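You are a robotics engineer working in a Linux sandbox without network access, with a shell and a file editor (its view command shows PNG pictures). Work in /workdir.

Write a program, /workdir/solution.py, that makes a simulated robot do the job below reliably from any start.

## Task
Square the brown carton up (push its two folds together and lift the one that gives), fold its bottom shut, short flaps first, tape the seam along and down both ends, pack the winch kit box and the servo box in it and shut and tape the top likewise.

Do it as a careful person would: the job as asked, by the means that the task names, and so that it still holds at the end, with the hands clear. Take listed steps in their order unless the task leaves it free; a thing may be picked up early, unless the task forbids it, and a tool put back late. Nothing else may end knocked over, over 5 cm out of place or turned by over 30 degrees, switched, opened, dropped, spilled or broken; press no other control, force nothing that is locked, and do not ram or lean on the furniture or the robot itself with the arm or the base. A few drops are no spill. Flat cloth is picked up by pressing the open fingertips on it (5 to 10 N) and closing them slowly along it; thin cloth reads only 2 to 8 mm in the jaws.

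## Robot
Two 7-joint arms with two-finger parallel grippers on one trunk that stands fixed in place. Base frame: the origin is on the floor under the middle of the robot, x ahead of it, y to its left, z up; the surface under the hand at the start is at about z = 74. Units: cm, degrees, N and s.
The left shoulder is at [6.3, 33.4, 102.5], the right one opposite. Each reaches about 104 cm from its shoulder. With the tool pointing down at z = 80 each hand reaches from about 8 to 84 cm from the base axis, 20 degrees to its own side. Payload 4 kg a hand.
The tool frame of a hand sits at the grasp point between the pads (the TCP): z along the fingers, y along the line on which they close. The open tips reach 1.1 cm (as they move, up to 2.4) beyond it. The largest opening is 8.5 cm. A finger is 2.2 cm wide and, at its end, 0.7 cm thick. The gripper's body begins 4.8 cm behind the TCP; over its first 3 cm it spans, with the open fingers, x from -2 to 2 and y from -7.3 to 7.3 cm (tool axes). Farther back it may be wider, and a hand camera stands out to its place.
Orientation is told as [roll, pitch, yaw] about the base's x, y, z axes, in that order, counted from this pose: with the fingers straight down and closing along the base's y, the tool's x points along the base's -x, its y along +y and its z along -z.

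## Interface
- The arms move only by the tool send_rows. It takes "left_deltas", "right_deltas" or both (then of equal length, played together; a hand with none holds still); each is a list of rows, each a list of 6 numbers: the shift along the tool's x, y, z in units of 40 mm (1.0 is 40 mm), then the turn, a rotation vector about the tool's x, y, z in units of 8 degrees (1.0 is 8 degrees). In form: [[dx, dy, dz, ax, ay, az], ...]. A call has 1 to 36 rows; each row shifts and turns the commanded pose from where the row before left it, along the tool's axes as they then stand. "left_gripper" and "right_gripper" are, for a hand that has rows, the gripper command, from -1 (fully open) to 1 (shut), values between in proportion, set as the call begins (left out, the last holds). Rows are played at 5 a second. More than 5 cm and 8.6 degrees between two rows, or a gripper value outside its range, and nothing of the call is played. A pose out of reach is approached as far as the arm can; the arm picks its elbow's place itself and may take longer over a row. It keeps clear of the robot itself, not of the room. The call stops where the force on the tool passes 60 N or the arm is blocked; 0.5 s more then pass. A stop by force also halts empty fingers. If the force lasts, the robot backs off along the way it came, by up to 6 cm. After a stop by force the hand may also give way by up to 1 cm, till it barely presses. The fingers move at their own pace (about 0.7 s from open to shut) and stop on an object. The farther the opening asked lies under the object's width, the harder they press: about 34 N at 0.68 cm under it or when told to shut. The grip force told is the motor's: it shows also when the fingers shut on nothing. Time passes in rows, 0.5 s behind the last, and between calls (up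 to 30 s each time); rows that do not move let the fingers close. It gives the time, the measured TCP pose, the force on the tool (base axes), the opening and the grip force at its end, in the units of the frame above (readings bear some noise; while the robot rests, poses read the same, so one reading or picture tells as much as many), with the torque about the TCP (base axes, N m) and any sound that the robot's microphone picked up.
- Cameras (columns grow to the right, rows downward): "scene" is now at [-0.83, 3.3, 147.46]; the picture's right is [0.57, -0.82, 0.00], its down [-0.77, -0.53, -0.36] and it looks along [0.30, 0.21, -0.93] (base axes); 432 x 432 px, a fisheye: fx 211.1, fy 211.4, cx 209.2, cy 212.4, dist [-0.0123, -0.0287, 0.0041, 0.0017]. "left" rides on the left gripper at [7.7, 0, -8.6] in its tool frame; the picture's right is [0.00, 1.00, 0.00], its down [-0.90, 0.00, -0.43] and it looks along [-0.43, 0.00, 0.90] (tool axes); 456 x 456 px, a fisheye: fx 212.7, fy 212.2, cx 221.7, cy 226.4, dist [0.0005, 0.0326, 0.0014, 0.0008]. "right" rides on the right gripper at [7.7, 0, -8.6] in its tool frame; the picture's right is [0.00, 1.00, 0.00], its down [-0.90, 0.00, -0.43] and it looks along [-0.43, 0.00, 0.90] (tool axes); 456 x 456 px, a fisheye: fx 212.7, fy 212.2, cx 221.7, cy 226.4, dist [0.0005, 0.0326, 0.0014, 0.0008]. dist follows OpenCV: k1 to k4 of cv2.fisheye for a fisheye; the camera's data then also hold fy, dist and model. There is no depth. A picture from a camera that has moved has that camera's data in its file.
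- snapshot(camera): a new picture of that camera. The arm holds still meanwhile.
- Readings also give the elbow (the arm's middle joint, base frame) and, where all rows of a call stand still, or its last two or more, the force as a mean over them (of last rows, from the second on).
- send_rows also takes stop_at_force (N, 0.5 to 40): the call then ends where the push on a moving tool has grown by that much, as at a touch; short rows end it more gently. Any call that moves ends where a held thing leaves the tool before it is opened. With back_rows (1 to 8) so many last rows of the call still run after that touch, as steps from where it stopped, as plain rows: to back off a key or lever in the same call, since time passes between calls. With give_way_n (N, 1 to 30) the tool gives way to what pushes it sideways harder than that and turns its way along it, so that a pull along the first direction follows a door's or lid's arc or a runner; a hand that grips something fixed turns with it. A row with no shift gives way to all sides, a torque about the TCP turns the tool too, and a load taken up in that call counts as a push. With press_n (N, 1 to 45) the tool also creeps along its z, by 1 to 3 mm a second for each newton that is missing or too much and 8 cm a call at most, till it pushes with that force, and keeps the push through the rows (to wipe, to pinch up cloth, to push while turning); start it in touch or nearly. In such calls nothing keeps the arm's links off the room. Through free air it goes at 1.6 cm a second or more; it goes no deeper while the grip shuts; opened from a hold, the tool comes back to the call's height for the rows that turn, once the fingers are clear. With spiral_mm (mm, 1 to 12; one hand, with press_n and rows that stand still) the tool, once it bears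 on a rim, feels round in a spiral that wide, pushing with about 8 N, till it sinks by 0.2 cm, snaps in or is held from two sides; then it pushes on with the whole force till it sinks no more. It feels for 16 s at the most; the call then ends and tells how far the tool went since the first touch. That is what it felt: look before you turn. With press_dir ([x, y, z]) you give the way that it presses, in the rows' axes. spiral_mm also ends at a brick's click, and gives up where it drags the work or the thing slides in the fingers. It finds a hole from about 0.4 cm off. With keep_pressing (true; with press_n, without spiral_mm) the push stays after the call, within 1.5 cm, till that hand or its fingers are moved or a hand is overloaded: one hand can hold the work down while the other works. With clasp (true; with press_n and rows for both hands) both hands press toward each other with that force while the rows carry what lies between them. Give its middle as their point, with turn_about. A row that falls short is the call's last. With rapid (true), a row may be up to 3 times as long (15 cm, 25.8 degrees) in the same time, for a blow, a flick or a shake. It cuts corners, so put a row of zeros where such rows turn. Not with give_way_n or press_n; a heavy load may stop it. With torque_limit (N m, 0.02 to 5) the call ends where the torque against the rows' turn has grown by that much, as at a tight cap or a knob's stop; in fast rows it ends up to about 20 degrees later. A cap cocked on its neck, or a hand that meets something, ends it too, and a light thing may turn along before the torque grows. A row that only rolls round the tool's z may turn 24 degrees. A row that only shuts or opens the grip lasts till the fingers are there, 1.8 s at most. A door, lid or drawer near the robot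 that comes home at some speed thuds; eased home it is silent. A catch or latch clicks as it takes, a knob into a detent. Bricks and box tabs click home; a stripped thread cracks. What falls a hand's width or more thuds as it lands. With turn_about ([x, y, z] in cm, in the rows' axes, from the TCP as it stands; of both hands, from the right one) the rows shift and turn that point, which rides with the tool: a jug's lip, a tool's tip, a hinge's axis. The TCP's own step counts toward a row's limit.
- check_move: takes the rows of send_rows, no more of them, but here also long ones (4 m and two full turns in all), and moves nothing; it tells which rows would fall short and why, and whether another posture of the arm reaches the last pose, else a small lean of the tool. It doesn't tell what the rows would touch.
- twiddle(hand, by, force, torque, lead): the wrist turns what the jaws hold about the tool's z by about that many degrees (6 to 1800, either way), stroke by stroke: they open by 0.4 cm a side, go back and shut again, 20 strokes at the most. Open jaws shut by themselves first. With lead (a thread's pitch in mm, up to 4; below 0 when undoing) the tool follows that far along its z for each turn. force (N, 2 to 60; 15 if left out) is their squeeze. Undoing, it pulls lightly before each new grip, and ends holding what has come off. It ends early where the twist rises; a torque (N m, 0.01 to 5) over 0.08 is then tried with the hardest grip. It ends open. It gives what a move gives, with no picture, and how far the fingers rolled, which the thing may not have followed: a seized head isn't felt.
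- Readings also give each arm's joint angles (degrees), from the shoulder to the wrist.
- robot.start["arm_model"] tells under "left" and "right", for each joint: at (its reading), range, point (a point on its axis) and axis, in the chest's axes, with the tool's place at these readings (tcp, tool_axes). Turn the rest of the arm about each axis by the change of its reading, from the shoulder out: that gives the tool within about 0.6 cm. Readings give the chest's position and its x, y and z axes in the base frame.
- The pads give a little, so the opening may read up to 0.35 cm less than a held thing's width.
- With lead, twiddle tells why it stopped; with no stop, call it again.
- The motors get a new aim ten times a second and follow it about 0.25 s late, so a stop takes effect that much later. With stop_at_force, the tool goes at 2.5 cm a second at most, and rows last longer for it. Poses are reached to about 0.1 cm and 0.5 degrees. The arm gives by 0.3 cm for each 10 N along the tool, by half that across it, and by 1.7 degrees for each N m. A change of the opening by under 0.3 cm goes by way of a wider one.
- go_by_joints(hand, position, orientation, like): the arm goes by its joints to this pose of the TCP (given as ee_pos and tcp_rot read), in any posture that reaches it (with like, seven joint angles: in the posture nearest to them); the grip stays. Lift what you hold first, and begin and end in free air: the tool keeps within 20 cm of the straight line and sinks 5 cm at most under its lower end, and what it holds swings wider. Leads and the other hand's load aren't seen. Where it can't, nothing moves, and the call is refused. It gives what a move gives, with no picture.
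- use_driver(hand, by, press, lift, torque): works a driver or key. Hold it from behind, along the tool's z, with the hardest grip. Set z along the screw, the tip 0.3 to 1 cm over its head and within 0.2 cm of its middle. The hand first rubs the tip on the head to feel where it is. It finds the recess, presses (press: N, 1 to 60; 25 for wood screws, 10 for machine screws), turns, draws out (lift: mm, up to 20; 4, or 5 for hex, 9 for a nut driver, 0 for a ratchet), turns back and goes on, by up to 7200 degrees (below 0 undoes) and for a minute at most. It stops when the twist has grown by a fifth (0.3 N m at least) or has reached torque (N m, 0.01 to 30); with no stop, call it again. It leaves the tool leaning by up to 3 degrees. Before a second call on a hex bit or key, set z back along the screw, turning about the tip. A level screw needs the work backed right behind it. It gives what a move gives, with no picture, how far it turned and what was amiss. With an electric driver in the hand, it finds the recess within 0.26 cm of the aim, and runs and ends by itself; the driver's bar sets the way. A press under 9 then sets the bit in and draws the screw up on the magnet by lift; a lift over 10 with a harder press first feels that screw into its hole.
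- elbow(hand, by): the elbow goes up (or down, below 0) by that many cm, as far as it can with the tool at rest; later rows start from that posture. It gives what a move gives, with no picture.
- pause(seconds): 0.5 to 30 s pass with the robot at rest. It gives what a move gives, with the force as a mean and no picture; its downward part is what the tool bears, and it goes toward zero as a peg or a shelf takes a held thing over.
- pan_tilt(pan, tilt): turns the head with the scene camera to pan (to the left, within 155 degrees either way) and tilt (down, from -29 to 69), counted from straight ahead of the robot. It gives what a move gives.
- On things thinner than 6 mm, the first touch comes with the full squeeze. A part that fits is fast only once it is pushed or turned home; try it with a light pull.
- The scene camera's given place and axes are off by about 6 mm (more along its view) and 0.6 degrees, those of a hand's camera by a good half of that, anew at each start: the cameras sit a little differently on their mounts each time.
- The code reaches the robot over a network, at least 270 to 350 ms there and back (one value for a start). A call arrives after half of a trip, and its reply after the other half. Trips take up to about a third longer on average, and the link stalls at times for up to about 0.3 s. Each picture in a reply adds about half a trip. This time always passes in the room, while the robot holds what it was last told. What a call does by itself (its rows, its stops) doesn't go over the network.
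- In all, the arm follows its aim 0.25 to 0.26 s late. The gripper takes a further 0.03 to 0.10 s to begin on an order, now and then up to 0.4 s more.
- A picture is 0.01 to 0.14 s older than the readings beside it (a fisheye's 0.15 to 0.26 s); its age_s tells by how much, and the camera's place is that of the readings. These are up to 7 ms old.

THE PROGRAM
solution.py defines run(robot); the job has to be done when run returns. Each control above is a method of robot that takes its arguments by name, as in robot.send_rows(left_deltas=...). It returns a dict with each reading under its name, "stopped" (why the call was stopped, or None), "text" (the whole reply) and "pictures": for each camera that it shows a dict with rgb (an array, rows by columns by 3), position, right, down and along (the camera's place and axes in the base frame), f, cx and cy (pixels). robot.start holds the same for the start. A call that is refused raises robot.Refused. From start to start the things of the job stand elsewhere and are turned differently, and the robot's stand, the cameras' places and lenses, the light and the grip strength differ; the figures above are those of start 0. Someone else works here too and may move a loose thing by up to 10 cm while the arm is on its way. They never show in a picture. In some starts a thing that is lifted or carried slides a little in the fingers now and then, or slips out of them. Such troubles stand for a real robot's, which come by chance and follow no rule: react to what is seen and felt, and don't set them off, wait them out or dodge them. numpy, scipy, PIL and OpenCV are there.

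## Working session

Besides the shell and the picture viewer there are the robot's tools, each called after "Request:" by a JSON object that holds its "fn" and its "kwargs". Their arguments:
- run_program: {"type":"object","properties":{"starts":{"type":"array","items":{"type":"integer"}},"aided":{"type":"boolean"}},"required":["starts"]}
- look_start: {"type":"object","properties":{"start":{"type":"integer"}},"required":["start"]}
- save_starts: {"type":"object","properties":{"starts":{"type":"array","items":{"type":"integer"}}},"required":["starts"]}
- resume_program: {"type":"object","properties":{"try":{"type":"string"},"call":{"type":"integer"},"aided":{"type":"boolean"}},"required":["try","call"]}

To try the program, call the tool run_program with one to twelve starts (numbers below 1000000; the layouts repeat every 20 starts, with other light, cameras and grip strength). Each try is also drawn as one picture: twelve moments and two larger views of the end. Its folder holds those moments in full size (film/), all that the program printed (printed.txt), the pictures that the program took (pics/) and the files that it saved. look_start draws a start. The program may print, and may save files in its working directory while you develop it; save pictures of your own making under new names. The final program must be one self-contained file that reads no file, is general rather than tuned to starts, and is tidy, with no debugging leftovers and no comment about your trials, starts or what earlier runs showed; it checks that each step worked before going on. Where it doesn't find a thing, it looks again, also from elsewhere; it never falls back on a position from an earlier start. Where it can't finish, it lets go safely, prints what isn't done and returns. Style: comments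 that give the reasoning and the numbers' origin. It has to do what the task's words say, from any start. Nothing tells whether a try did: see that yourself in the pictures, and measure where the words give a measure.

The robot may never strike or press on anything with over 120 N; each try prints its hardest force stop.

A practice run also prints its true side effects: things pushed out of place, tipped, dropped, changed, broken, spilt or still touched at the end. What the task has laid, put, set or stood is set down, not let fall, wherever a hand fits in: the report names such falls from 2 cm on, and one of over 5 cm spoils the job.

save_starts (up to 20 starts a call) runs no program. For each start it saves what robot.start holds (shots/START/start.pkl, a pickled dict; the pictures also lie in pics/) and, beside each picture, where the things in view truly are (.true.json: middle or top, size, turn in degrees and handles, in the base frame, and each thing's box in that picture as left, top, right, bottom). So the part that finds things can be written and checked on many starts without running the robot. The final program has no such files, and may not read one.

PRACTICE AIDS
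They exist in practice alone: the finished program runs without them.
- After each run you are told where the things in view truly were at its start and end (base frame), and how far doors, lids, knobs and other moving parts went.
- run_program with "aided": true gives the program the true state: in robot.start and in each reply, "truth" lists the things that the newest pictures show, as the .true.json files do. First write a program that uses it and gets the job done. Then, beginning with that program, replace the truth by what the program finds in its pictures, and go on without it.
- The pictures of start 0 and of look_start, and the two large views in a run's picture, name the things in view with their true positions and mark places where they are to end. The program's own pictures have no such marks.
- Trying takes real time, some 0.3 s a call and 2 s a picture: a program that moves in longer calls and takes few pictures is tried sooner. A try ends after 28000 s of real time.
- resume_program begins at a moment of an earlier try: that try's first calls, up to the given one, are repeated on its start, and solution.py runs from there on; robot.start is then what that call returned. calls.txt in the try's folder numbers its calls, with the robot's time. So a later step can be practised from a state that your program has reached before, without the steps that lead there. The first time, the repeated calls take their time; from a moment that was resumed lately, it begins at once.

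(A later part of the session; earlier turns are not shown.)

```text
truly, at the start (base frame, cm): brown carton middle [49.5, -6.0, 74.2], turned -90.0 degrees; winch kit box middle [44.1, 12.8, 76.2], turned 60.0 degrees; brown carton inside top [45.0, -6.0, 81.8], turned -90.0 degrees; servo box middle [62.6, 25.0, 75.8], turned 70.0 degrees; brown carton back wall middle [49.5, -21.0, 75.1], turned to 178.0 degrees (shut 90.0, open 0.0); brown carton back top flap middle [58.4, -21.0, 75.1], turned to 0.0 degrees (shut 90.0, open 0.0); brown carton back bottom flap middle [40.6, -21.0, 75.1], turned to 0.0 degrees (shut 90.0, open 0.0); brown carton front top flap middle [58.4, -6.0, 74.2], turned to 0.0 degrees (shut 90.0, open 0.0); brown carton left wall middle [49.5, -2.5, 74.8], turned to 2.0 degrees (shut 90.0, open 0.0); brown carton left top flap middle [58.0, -2.5, 74.8], turned to 0.0 degrees (shut 90.0, open 0.0); brown carton front bottom flap middle [40.6, -6.0, 74.2], turned to 0.0 degrees (shut 90.0, open 0.0); brown carton left bottom flap middle [41.0, -2.5, 74.8], turned to 0.0 degrees (shut 90.0, open 0.0); carton leaflet middle [77.5, -13.5, 87.3], turned -90.0 degrees; red tape gun middle [50.5, -46.4, 76.9], turned 0.0 degrees; teal club t-shirt middle [80.1, 28.2, 77.8]
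truly, at the end (base frame, cm): brown carton middle [49.5, -6.0, 74.2], turned -90.0 degrees; winch kit box middle [44.2, 12.9, 76.2], turned 61.0 degrees; brown carton inside top [45.0, -6.0, 81.8], turned -90.0 degrees; servo box middle [62.8, 24.9, 75.8], turned 70.0 degrees; red tape gun middle [50.5, -46.4, 76.9], turned 0.0 degrees; brown carton left bottom flap middle [41.0, -2.5, 74.8], turned to 0.0 degrees (shut 90.0, open 0.0); brown carton left wall middle [49.5, -2.5, 74.8], turned to 2.0 degrees (shut 90.0, open 0.0); brown carton right bottom flap middle [41.0, -24.5, 74.4], turned to -0.0 degrees (shut 90.0, open 0.0); brown carton right wall middle [49.5, -24.5, 74.4], turned to 2.0 degrees (shut 90.0, open 0.0); brown carton back bottom flap middle [40.6, -21.0, 75.1], turned to 0.0 degrees (shut 90.0, open 0.0); brown carton front bottom flap middle [40.6, -6.0, 74.2], turned to 0.0 degrees (shut 90.0, open 0.0); brown carton back wall middle [49.5, -21.0, 75.1], turned to 178.0 degrees (shut 90.0, open 0.0); brown carton left top flap middle [58.0, -2.5, 74.8], turned to 0.0 degrees (shut 90.0, open 0.0); brown carton right top flap middle [58.0, -24.5, 74.4], turned to -0.0 degrees (shut 90.0, open 0.0); brown carton back top flap middle [58.4, -21.0, 75.1], turned to 0.0 degrees (shut 90.0, open 0.0); brown carton front top flap middle [58.4, -6.0, 74.2], turned to 0.0 degrees (shut 90.0, open 0.0)
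truly, parts that move: brown carton back wall turns from 90 (shut) to 0 (open) degrees: 178 at the start, 178 to 178 on the way, 178 at the end; brown carton back top flap turns from 90 (shut) to 0 (open) degrees: 0 at the start, 0 to 0 on the way, 0 at the end; brown carton back bottom flap turns from 90 (shut) to 0 (open) degrees: 0 at the start, 0 to 0 on the way, 0 at the end; brown carton front top flap turns from 90 (shut) to 0 (open) degrees: 0 at the start, 0 to 0 on the way, 0 at the end; brown carton left wall turns from 90 (shut) to 0 (open) degrees: 2 at the start, 2 to 2 on the way, 2 at the end; brown carton left top flap turns from 90 (shut) to 0 (open) degrees: 0 at the start, 0 to 0 on the way, 0 at the end; brown carton front bottom flap turns from 90 (shut) to 0 (open) degrees: 0 at the start, 0 to 0 on the way, 0 at the end; brown carton left bottom flap turns from 90 (shut) to 0 (open) degrees: 0 at the start, 0 to 0 on the way, 0 at the end

start 33: the program ran to its end; ended at 171 s after 64 calls; force stops 0; side effects: none; picture: runs/057_start33/film.png
truly, at the start (base frame, cm): winch kit box middle [52.3, 29.1, 76.2], turned 7.0 degrees; brown carton inside top [50.6, -3.8, 81.8], turned -119.0 degrees; servo box middle [53.9, 15.2, 75.8], turned 19.0 degrees; brown carton back wall middle [47.2, -19.1, 75.1], turned to 178.0 degrees (shut 90.0, open 0.0); brown carton back top flap middle [55.0, -23.4, 75.1], turned to 0.0 degrees (shut 90.0, open 0.0); brown carton back bottom flap middle [39.4, -14.7, 75.1], turned to 0.0 degrees (shut 90.0, open 0.0); brown carton front top flap middle [62.2, -10.3, 74.2], turned to 0.0 degrees (shut 90.0, open 0.0); brown carton left wall middle [56.2, -2.9, 74.8], turned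 to 2.0 degrees (shut 90.0, open 0.0); brown carton left top flap middle [63.6, -7.0, 74.8], turned to 0.0 degrees (shut 90.0, open 0.0); brown carton front bottom flap middle [46.7, -1.7, 74.2], turned to 0.0 degrees (shut 90.0, open 0.0); brown carton left bottom flap middle [48.8, 1.2, 74.8], turned to 0.0 degrees (shut 90.0, open 0.0); carton leaflet middle [83.4, -12.9, 87.3], turned -86.0 degrees; red tape gun middle [55.8, -45.3, 76.9], turned -5.0 degrees; teal club t-shirt middle [80.1, 28.1, 77.8]
truly, at the end (base frame, cm): brown carton middle [54.5, -6.0, 74.2], turned -119.0 degrees; winch kit box middle [52.3, 29.3, 76.2], turned 7.0 degrees; brown carton inside top [50.6, -3.8, 81.8], turned -119.0 degrees; servo box middle [54.1, 15.2, 75.8], turned 19.0 degrees; brown carton left bottom flap middle [48.8, 1.2, 74.8], turned to 0.0 degrees (shut 90.0, open 0.0); red tape gun middle [56.0, -45.3, 76.9], turned -5.0 degrees; brown carton front bottom flap middle [46.7, -1.7, 74.2], turned to 0.0 degrees (shut 90.0, open 0.0); brown carton right top flap middle [52.9, -26.3, 74.4], turned to -0.0 degrees (shut 90.0, open 0.0); brown carton right wall middle [45.5, -22.2, 74.4], turned to 2.0 degrees (shut 90.0, open 0.0); brown carton back top flap middle [55.0, -23.4, 75.1], turned to 0.0 degrees (shut 90.0, open 0.0); brown carton left wall middle [56.2, -2.9, 74.8], turned to 2.0 degrees (shut 90.0, open 0.0); brown carton back wall middle [47.2, -19.1, 75.1], turned to 178.0 degrees (shut 90.0, open 0.0); brown carton back bottom flap middle [39.4, -14.7, 75.1], turned to 0.0 degrees (shut 90.0, open 0.0); brown carton left top flap middle [63.6, -7.0, 74.8], turned to 0.0 degrees (shut 90.0, open 0.0); brown carton front top flap middle [62.2, -10.3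, 74.2], turned to 0.0 degrees (shut 90.0, open 0.0)
truly, parts that move: brown carton back wall turns from 90 (shut) to 0 (open) degrees: 178 at the start, 178 to 178 on the way, 178 at the end; brown carton back top flap turns from 90 (shut) to 0 (open) degrees: 0 at the start, 0 to 0 on the way, 0 at the end; brown carton back bottom flap turns from 90 (shut) to 0 (open) degrees: 0 at the start, 0 to 0 on the way, 0 at the end; brown carton front top flap turns from 90 (shut) to 0 (open) degrees: 0 at the start, 0 to 0 on the way, 0 at the end; brown carton left wall turns from 90 (shut) to 0 (open) degrees: 2 at the start, 2 to 2 on the way, 2 at the end; brown carton left top flap turns from 90 (shut) to 0 (open) degrees: 0 at the start, 0 to 0 on the way, 0 at the end; brown carton front bottom flap turns from 90 (shut) to 0 (open) degrees: 0 at the start, 0 to 0 on the way, 0 at the end; brown carton left bottom flap turns from 90 (shut) to 0 (open) degrees: 0 at the start, 0 to 0 on the way, 0 at the end

start 34: the program ran to its end; ended at 169 s after 66 calls; force stops 0; side effects: none; picture: runs/057_start34/film.png
truly, at the start (base frame, cm): brown carton middle [43.9, -7.2, 74.2], turned -89.0 degrees; winch kit box middle [36.8, 18.1, 76.2], turned 114.0 degrees; brown carton inside top [39.4, -7.2, 81.8], turned -89.0 degrees; servo box middle [49.4, 14.4, 75.8], turned -34.0 degrees; brown carton back wall middle [44.1, -22.2, 75.1], turned to 178.0 degrees (shut 90.0, open 0.0); brown carton back bottom flap middle [35.2, -22.3, 75.1], turned to 0.0 degrees (shut 90.0, open 0.0); brown carton back top flap middle [53.0, -22.0, 75.1], turned to 0.0 degrees (shut 90.0, open 0.0); brown carton left wall middle [43.8, -3.7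, 74.8], turned to 2.0 degrees (shut 90.0, open 0.0); brown carton front bottom flap middle [35.0, -7.3, 74.2], turned to 0.0 degrees (shut 90.0, open 0.0); brown carton left bottom flap middle [35.4, -3.8, 74.8], turned to 0.0 degrees (shut 90.0, open 0.0); brown carton front top flap middle [52.8, -7.0, 74.2], turned to 0.0 degrees (shut 90.0, open 0.0); brown carton left top flap middle [52.3, -3.5, 74.8], turned to 0.0 degrees (shut 90.0, open 0.0); carton leaflet middle [70.9, -12.9, 87.3], turned -84.0 degrees; teal club t-shirt middle [75.1, 28.1, 77.8]; red tape gun middle [46.9, -45.5, 76.9], turned 10.0 degrees
truly, at the end (base frame, cm): brown carton middle [43.9, -7.2, 74.2], turned -89.0 degrees; winch kit box middle [36.9, 18.1, 76.2], turned 114.0 degrees; brown carton inside top [39.4, -7.2, 81.8], turned -89.0 degrees; servo box middle [49.2, 14.4, 75.8], turned -34.0 degrees; red tape gun middle [29.7, -52.5, 76.9], turned 24.0 degrees; brown carton right bottom flap middle [35.7, -25.8, 74.4], turned to -0.0 degrees (shut 90.0, open 0.0); brown carton left bottom flap middle [35.4, -3.8, 74.8], turned to 0.0 degrees (shut 90.0, open 0.0); brown carton right wall middle [44.2, -25.7, 74.4], turned to 2.0 degrees (shut 90.0, open 0.0); brown carton left wall middle [43.8, -3.7, 74.8], turned to 2.0 degrees (shut 90.0, open 0.0); brown carton back bottom flap middle [35.2, -22.3, 75.1], turned to 0.0 degrees (shut 90.0, open 0.0); brown carton back wall middle [44.1, -22.2, 75.1], turned to 178.0 degrees (shut 90.0, open 0.0); brown carton front bottom flap middle [35.0, -7.3, 74.2], turned to 0.0 degrees (shut 90.0, open 0.0); brown carton left top flap middle [52.3, -3.5, 74.8], turned to 0.0 degrees (shut 90.0, open 0.0); brown carton right top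 flap middle [52.7, -25.5, 74.4], turned to -0.0 degrees (shut 90.0, open 0.0); brown carton back top flap middle [53.0, -22.0, 75.1], turned to 0.0 degrees (shut 90.0, open 0.0); brown carton front top flap middle [52.8, -7.0, 74.2], turned to 0.0 degrees (shut 90.0, open 0.0)
truly, parts that move: brown carton back wall turns from 90 (shut) to 0 (open) degrees: 178 at the start, 178 to 178 on the way, 178 at the end; brown carton back bottom flap turns from 90 (shut) to 0 (open) degrees: 0 at the start, 0 to 0 on the way, 0 at the end; brown carton back top flap turns from 90 (shut) to 0 (open) degrees: 0 at the start, 0 to 0 on the way, 0 at the end; brown carton left wall turns from 90 (shut) to 0 (open) degrees: 2 at the start, 2 to 2 on the way, 2 at the end; brown carton front bottom flap turns from 90 (shut) to 0 (open) degrees: 0 at the start, 0 to 0 on the way, 0 at the end; brown carton left bottom flap turns from 90 (shut) to 0 (open) degrees: 0 at the start, 0 to 0 on the way, 0 at the end; brown carton front top flap turns from 90 (shut) to 0 (open) degrees: 0 at the start, 0 to 0 on the way, 0 at the end; brown carton left top flap turns from 90 (shut) to 0 (open) degrees: 0 at the start, 0 to 0 on the way, 0 at the end
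```

```bash
cd /workdir; for d in runs/057*; do echo "## $d"; grep "^REL\|^TRUE\|^TROUBLE" $d/log.txt | sed 's/array//; s/backW=178//; s/  */ /g; s/, /,/g' | cut -c1-200 | awk '/^REL/{printf "%s %s %s%s%s%s g%s/%s; ",$3,$4,$5,$6,$7,$8,$(NF-1),$NF; next}{print}' | cut -c1-900; done
```

```text
## runs/057_start21
TRUE survey | bro [47.6,2.1,74.2] y-105 t0 | red [48.9,-43.5,76.9] y23 t0 | win [38.6,22.6,76.2] y123 t0 | ser [59.7,21.8,75.8] y121 t0 
winch grip (([1.4,0.,2.]),[38.7,22.7,76.2],123.0,0)g g5.48/38.8; winch top (([1.3,-0.1,2.]),[43.9,12.0,98.1],123.0,0)g g5.48/38.5; winch back (([1.4,0.,1.9]),[38.9,22.7,83.1],123.0,0)g5.48 g5.48/39.0; servo grip (([1.6,0.1,1.6]),[59.9,21.9,75.8],120.0,0)g4.9538.7 g4.95/38.7; servo top (([1.7,0.1,1.6]),[43.9,11.4,98.4],120.0,0)g4.9538.1 g4.95/38.1; servo back (([1.7,0.1,1.6]),[60.1,21.5,82.9],120.0,0)g4.9538.6 g4.95/38.6; red t top(([4.7,-1.7,-0.7]),[52.0,-11.8,120.2],58.0,91)g g2.17/39.2; red t later(([4.6,-1.7,-0.7]),[52.1,-12.0,120.2],66.0,90)g g2.17/38.0; TRUE end | bro [47.6,2.1,74.2] y-105 t0 | red [49.0,-43.6,76.9] y22 t0 | win [38.9,22.7,76.2] y123 t0 | ser [60.1,21.8,75.8] y121 t0 
## runs/057_start22
TRUE survey | bro [49.7,-8.7,74.2] y-98 t0 | red [53.1,-48.4,76.9] y10 t0 | win [59.0,20.4,76.2] y9 t0 | ser [64.3,9.2,75.8] y-25 t0 
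winch grip (([1.6,0.,2.]),[58.9,20.7,76.2],9.0,0)g g5.5/45.2; winch top (([1.6,0.,2.]),[47.6,13.3,98.0],10.0,1)g g5.5/44.2; winch back (([1.6,0.,2.1]),[59.0,20.7,83.1],10.0,1)g5.5 g5.5/43.9; servo grip (([1.6,0.,1.6]),[64.4,9.4,75.8],-25.0,0)g5.03 g5.03/43.6; servo top (([1.5,0.1,1.7]),[47.5,12.3,98.3],-25.0,0)g5.0343.1 g5.03/43.1; servo back (([1.6,0.,1.7]),[64.4,9.3,82.7],-25.0,0)g5.03 g5.03/42.9; red t top(([4.4,-1.7,-0.6]),[54.5,-12.2,120.7],43.0,90)g g2.17/44.6; red t later(([4.3,-1.7,-0.6]),[54.6,-12.2,120.8],44.0,90)g g2.17/44.2; TRUE end | bro [49.7,-8.7,74.2] y-98 t0 | red [53.0,-48.3,76.9] y10 t0 | win [58.9,20.6,76.2] y10 t0 | ser [64.4,9.3,75.8] y-25 t0 
## runs/057_start23
TRUE survey | bro [50.9,-20.9,74.2] y-94 t0 | red [54.0,-55.6,76.9] y20 t0 | win [44.1,13.4,76.2] y13 t0 | ser [63.0,11.5,75.8] y-165 t0 
winch grip (([1.3,0.1,2.]),[44.0,13.6,76.2],13.0,0)g5.52 g5.52/42.5; winch top (([1.3,-0.,2.1]),[47.3,13.3,97.7],13.0,0)g g5.52/43.4; winch back (([1.3,-0.1,2.1]),[44.2,13.5,83.0],14.0,2)g5.52 g5.52/42.4; servo grip (([1.5,-0.1,1.4]),[63.0,11.5,75.8],-165.0,0)g4.93 g4.93/42.4; servo top (([1.5,0.,1.5]),[47.4,13.4,98.6],-165.0,0)g4.93 g4.93/42.4; servo back (([1.5,-0.1,1.5]),[63.2,11.5,83.1],-165.0,0)g4.93 g4.93/42.2; red t top(([4.8,-1.7,-0.3]),[54.9,-11.7,120.0],98.0,93)g g2.23/43.2; red t later(([4.7,-1.7,-0.4]),[54.8,-11.7,120.0],95.0,93)g g2.23/42.7; TRUE end | bro [50.9,-20.9,74.2] y-94 t0 | red [54.0,-56.0,76.9] y22 t0 | win [44.2,13.6,76.2] y14 t0 | ser [63.3,11.7,75.8] y-165 t0 
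## runs/057_start25
TRUE survey | bro [44.7,0.0,74.2] y-77 t0 | red [43.3,-35.1,76.9] y14 t0 | win [33.9,19.9,76.2] y39 t0 | ser [47.7,33.0,75.8] y-143 t0 
winch grip (([1.5,0.1,2.]),[33.9,19.9,76.2],39.0,0)g5.56 g5.56/30.1; winch top (([1.5,-0.,2.]),[39.1,17.2,98.0],39.0,0) g5.56/30.0; winch back (([1.5,0.1,1.9]),[33.8,19.9,83.2],39.0,0)g5.5629.4 g5.56/29.4; servo grip (([1.5,0.,1.9]),[47.7,33.0,75.8],-143.0,0)g4.92 g4.92/29.3; servo top (([1.6,-0.,1.9]),[39.2,17.0,98.1],-144.0,0)g g4.92/29.4; servo back (([1.6,-0.,1.9]),[47.7,33.2,82.6],-144.0,0)g g4.92/28.8; red t top(([4.8,-1.7,-0.5]),[46.8,-8.6,120.0],2.0,90)g g2.22/29.6; red t later(([4.8,-1.7,-0.5]),[46.8,-8.7,120.1],23.0,90)g g2.22/30.1; TRUE end | bro [44.7,0.0,74.2] y-77 t0 | red [43.3,-34.9,76.9] y14 t0 | win [33.8,19.9,76.2] y40 t0 | ser [47.7,33.2,75.8] y-144 t0 
## runs/057_start26
TRUE survey | red [47.4,-53.1,76.9] y0 t0 | win [40.1,3.4,76.2] y-172 t0 | ser [41.7,13.4,75.8] y92 t0 
winch grip (([1.2,0.,1.9]),[40.1,3.6,76.2],-173.0,0)g5.53 g5.53/24.2; winch top (([1.1,0.,2.]),[44.1,13.0,98.1],-173.0,1)g g5.53/23.4; winch back (([1.1,-0.,1.8]),[39.9,3.5,83.1],-173.0,1)g g5.53/23.6; servo grip (([1.4,0.,1.6]),[41.9,13.3,75.8],91.0,0)g4.97 g4.97/23.5; servo top (([1.1,0.,3.8]),[42.9,12.1,96.1],92.0,35)g4.91 g4.91/23.8; servo back (([1.,-0.1,3.8]),[41.8,14.0,80.6],92.0,35)g g4.91/23.6; TROUBLE servo box something is in the way of setting down 98.5 [41.78,14.9,81.45] 4.91 -300.0]|chest position: [-0.01,-0.01,102.5]|chest axes: [[1.0,0.0,0.0],[0.0,1.0,0.0],[0.0,0.0,1.0]]|head pan,tilt
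servo after (([1.,0.,3.9]),[41.8,13.9,77.6],92.0,35)g g4.91/23.5; TRUE after | bro [51.9,-14.1,74.2] y-110 t0 | red [47.4,-53.1,76.9] y0 t0 | win [39.7,3.6,76.2] y-173 t0 | ser [41.8,13.9,77.6] y92 t35 
red t top(([5.8,-1.8,1.2]),[51.7,-10.0,119.6],103.0,111)g g2.22/23.8; red t later(([5.7,-1.7,1.2]),[51.7,-10.0,119.8],102.0,111)g g2.22/23.9; TRUE end | bro [51.9,-14.1,74.2] y-110 t0 | red [48.0,-53.1,76.9] y0 t0 | win [39.7,3.6,76.2] y-173 t0 | ser [41.8,15.5,75.8] y92 t0 
## runs/057_start27
TRUE survey | bro [46.2,-6.5,74.2] y-103 t0 | red [48.9,-51.4,76.9] y5 t0 | win [44.0,14.2,76.2] y142 t0 | ser [59.4,15.8,75.8] y103 t0 
winch grip (([1.4,0.,2.2]),[43.9,14.1,76.2],142.0,0)g5.51 g5.51/44.5; winch top (([1.4,-0.,2.1]),[44.0,12.1,97.9],142.0,0)g g5.51/44.3; winch back (([1.4,-0.1,2.1]),[43.9,14.3,83.0],142.0,0)g5.51 g5.51/44.1; servo grip (([1.6,-0.,1.7]),[59.4,15.8,75.8],104.0,0)g g4.92/43.9; servo top (([1.6,-0.,1.7]),[43.4,11.4,98.4],104.0,1)g g4.92/44.4; servo back (([1.6,0.,1.7]),[59.3,15.5,82.7],104.0,1)g4.92 g4.92/44.6; red t top(([4.6,-1.8,-0.8]),[51.8,-12.2,120.2],-28.0,90)g g2.2/44.5; red t later(([4.6,-1.7,-0.7]),[51.8,-12.0,120.4],-6.0,90)g g2.2/44.7; TRUE end | bro [46.2,-6.5,74.2] y-103 t0 | red [48.7,-51.3,76.9] y6 t0 | win [43.9,14.3,76.2] y141 t0 | ser [59.4,15.6,75.8] y104 t0 
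## runs/057_start28
TRUE survey | bro [49.6,1.4,74.2] y-94 t0 | red [45.5,-45.9,76.9] y18 t0 | win [33.9,28.1,76.2] y-65 t0 | ser [55.6,27.2,75.8] y-74 t0 
winch grip (([1.1,0.,1.9]),[34.0,28.2,76.2],-65.0,0)g5.47 g5.47/30.7; winch top (([1.1,-0.,1.9]),[38.0,12.1,98.2],-65.0,0)g g5.47/30.8; winch back (([1.3,0.,1.8]),[33.8,28.5,83.4],-65.0,0)g5.47 g5.47/30.5; servo grip (([1.3,0.1,1.6]),[55.8,27.3,75.8],-74.0,0)g4.9630.2 g4.96/30.2; servo top (([1.3,0.,1.7]),[37.7,11.8,98.2],-74.0,0)g4.96 g4.96/30.5; servo back (([1.3,0.,1.6]),[55.7,27.3,82.6],-74.0,0)g4.96 g4.96/31.0; red t top(([4.8,-1.7,-0.8]),[46.3,-12.4,120.2],71.0,91)g g2.17/30.7; red t later(([4.7,-1.7,-0.7]),[46.3,-12.4,120.3],80.0,91)g g2.17/30.7; TRUE end | bro [49.6,1.4,74.2] y-94 t0 | red [45.8,-46.0,76.9] y17 t0 | win [34.0,28.3,76.2] y-65 t0 | ser [55.7,27.4,75.8] y-74 t0 
## runs/057_start29
TRUE survey | bro [49.3,-5.7,74.2] y-89 t0 | red [44.6,-47.5,76.9] y24 t0 | win [34.0,11.0,76.2] y-11 t0 | ser [42.3,20.9,75.8] y145 t0 
winch grip (([1.3,-0.,2.]),[34.0,10.9,76.2],-11.0,0) g5.5/36.8; winch top (([1.4,0.,2.]),[40.0,12.7,97.9],-11.0,1)g g5.5/36.9; winch back (([1.3,0.,2.2]),[33.8,10.8,82.8],-11.0,3)g5.5 g5.5/37.1; servo grip (([1.4,0.,1.5]),[42.3,20.7,75.8],145.0,0)g4.93 g4.93/35.4; servo top (([1.4,-0.1,1.6]),[39.7,12.5,98.4],145.0,0)g4.93 g4.93/35.2; servo back (([1.4,0.,1.5]),[42.3,20.8,82.9],146.0,0)g4.93 g4.93/35.5; red t top(([4.9,-1.7,-0.7]),[47.6,-12.1,120.0],95.0,91)g g2.19/36.4; red t later(([4.9,-1.7,-0.7]),[47.7,-12.0,120.1],98.0,91)g g2.19/36.6; TRUE end | bro [49.3,-5.7,74.2] y-89 t0 | red [44.7,-47.5,76.9] y24 t0 | win [33.9,10.9,76.2] y-11 t0 | ser [42.4,20.9,75.8] y146 t0 
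## runs/057_start30
TRUE survey | bro [35.5,-1.2,74.2] y-66 t0 | red [43.5,-43.2,76.9] y-4 t0 | win [38.3,20.2,76.2] y-20 t0 | ser [42.9,33.4,75.8] y-145 t0 
winch grip (([1.5,0.1,1.9]),[38.3,20.0,76.2],-20.0,0)g5.5544.3 g5.55/44.3; winch top (([1.5,0.,2.]),[38.5,12.4,98.0],-19.0,0)g g5.55/44.7; winch back (([1.5,0.,1.9]),[38.5,20.2,83.2],-19.0,0)g5.55 g5.55/44.2; servo grip (([1.3,-0.,1.7]),[42.8,33.4,75.8],-146.0,0)g g4.94/44.3; servo top (([1.3,-0.,1.7]),[38.0,13.7,98.3],-146.0,0)g g4.94/44.0; servo back (([1.3,-0.,1.7]),[43.0,33.4,82.7],-146.0,0)g g4.94/43.7; red t top(([4.3,-1.7,-0.5]),[45.8,-12.1,120.7],-26.0,90)g g2.2/44.8; red t later(([4.3,-1.7,-0.5]),[45.8,-12.1,120.8],43.0,90)g g2.2/44.7; TRUE end | bro [35.5,-1.2,74.2] y-66 t0 | red [43.4,-43.1,76.9] y-4 t0 | win [38.5,20.1,76.2] y-19 t0 | ser [43.0,33.4,75.8] y-146 t0 
## runs/057_start31
TRUE survey | bro [49.5,-6.0,74.2] y-90 t0 | red [50.5,-46.4,76.9] y0 t0 | win [44.1,12.8,76.2] y60 t0 | ser [62.6,25.0,75.8] y70 t0 
winch grip (([1.4,0.1,2.2]),[44.3,12.8,76.2],60.0,0)g5.5427.6 g5.54/27.6; winch top (([1.4,0.1,2.2]),[43.8,14.2,97.6],61.0,0)g5.5427.7 g5.54/27.7; winch back (([1.4,0.,2.1]),[44.3,13.1,82.9],61.0,0)g5.54 g5.54/27.8; servo grip (([1.2,-0.,1.9]),[62.8,25.0,75.8],70.0,0)g g4.95/27.3; servo top (([1.3,-0.,1.9]),[42.5,11.8,98.1],70.0,0)g g4.95/27.9; servo back (([1.2,0.,1.9]),[62.7,25.0,82.7],70.0,0)g4.95 g4.95/27.0; red t top(([4.6,-1.7,-0.3]),[51.9,-12.1,120.5],83.0,91)g g2.2/27.9; red t later(([4.6,-1.8,-0.4]),[51.7,-12.1,120.7],90.0,92)g g2.2/27.8; TRUE end | bro [49.5,-6.0,74.2] y-90 t0 | red [50.5,-46.4,76.9] y0 t0 | win [44.2,12.9,76.2] y61 t0 | ser [62.8,24.9,75.8] y70 t0 
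## runs/057_start33
TRUE survey | red [55.8,-45.3,76.9] y-5 t0 | win [52.3,29.1,76.2] y7 t0 | ser [53.9,15.2,75.8] y19 t0 
winch grip (([1.3,-0.,2.1]),[52.3,29.4,76.2],6.0,0)g g5.51/32.8; winch top (([1.3,0.,2.2]),[44.3,13.0,97.9],7.0,0)g5.51 g5.51/32.1; winch back (([1.2,0.,2.]),[52.2,29.2,83.1],7.0,0)g g5.5/32.6; servo grip (([1.4,0.,1.6]),[53.9,15.3,75.8],19.0,0)g4.95 g4.95/32.8; servo top (([1.5,-0.,1.6]),[44.5,13.6,98.4],19.0,1)g g4.95/32.6; servo back (([1.5,0.,1.6]),[54.0,15.3,82.8],19.0,1)g4.95 g4.95/31.8; red t top(([4.7,-1.7,-0.7]),[51.9,-12.2,120.2],1.0,90)g g2.21/33.0; red t later(([4.7,-1.7,-0.7]),[51.9,-12.2,120.3],5.0,90)g g2.21/33.0; TRUE end | bro [54.5,-6.0,74.2] y-119 t0 | red [56.0,-45.3,76.9] y-5 t0 | win [52.3,29.3,76.2] y7 t0 | ser [54.1,15.2,75.8] y19 t0 
## runs/057_start34
TRUE survey | bro [43.9,-7.2,74.2] y-89 t0 | red [46.9,-45.5,76.9] y10 t0 | win [36.8,18.1,76.2] y114 t0 | ser [49.4,14.4,75.8] y-34 t0 
winch grip (([1.4,0.,1.9]),[37.0,18.2,76.2],114.0,0)g5.54 g5.54/20.3; winch top (([1.4,-0.,1.8]),[39.2,11.8,98.2],114.0,1)g g5.54/19.8; winch back (([1.5,-0.,1.8]),[36.9,18.2,83.3],114.0,1)g g5.54/19.2; servo grip (([1.3,-0.,1.6]),[49.4,14.4,75.8],-34.0,0)g g4.91/20.0; servo top (([1.2,0.,1.6]),[39.7,12.2,98.5],-34.0,0)g4.91 g4.91/19.8; servo back (([1.2,-0.,1.8]),[49.4,14.4,82.6],-34.0,4)g g4.91/19.7; red t top(([5.5,-1.8,3.8]),[46.3,-7.7,120.6],102.0,137)g g2.23/19.5; red t later(([5.9,-1.7,2.7]),[46.5,-8.6,120.2],101.0,126)g g2.23/19.4; TROUBLE red tape gun the load slipped out of the hand 157.4 [40.38,-46.78,90.91] 0.01 llow a turn about the tool's z of: [270.0,-210.0]|chest position: [0.01,-0.01,102.49]|chest axes: [[1.0,0.0,-0.000
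red t after(([-7.,3.7,16.7]),[29.7,-52.5,76.9],24.0,0)g g0.01/16.3; TRUE after | bro [43.9,-7.2,74.2] y-89 t0 | red [29.7,-52.5,76.9] y24 t0 | win [36.9,18.1,76.2] y114 t0 | ser [49.2,14.4,75.8] y-34 t0 
TRUE end | bro [43.9,-7.2,74.2] y-89 t0 | red [29.7,-52.5,76.9] y24 t0 | win [36.9,18.1,76.2] y114 t0 | ser [49.2,14.4,75.8] y-34 t0 
```

```bash
cd /workdir && ls && wc -l src/*.py
```

```text
bd.sh
crop.py
dev
dry.py
last.sh
lg.py
lg.sh
mk.sh
mont.py
pics
rs.py
runs
sheet.py
shots
smoke.py
solution.py
src
start0
tmp
vt.py
   43 src/hook.py
  107 src/p0_head.py
   97 src/p1_arm.py
  147 src/p2_hands.py
  115 src/p3_things.py
  278 src/p4_vision.py
  128 src/p5_moves.py
  549 src/p6_job.py
   15 src/x_break.py
   13 src/x_cam.py
   33 src/x_job.py
    7 src/x_survey.py
 1532 total
```

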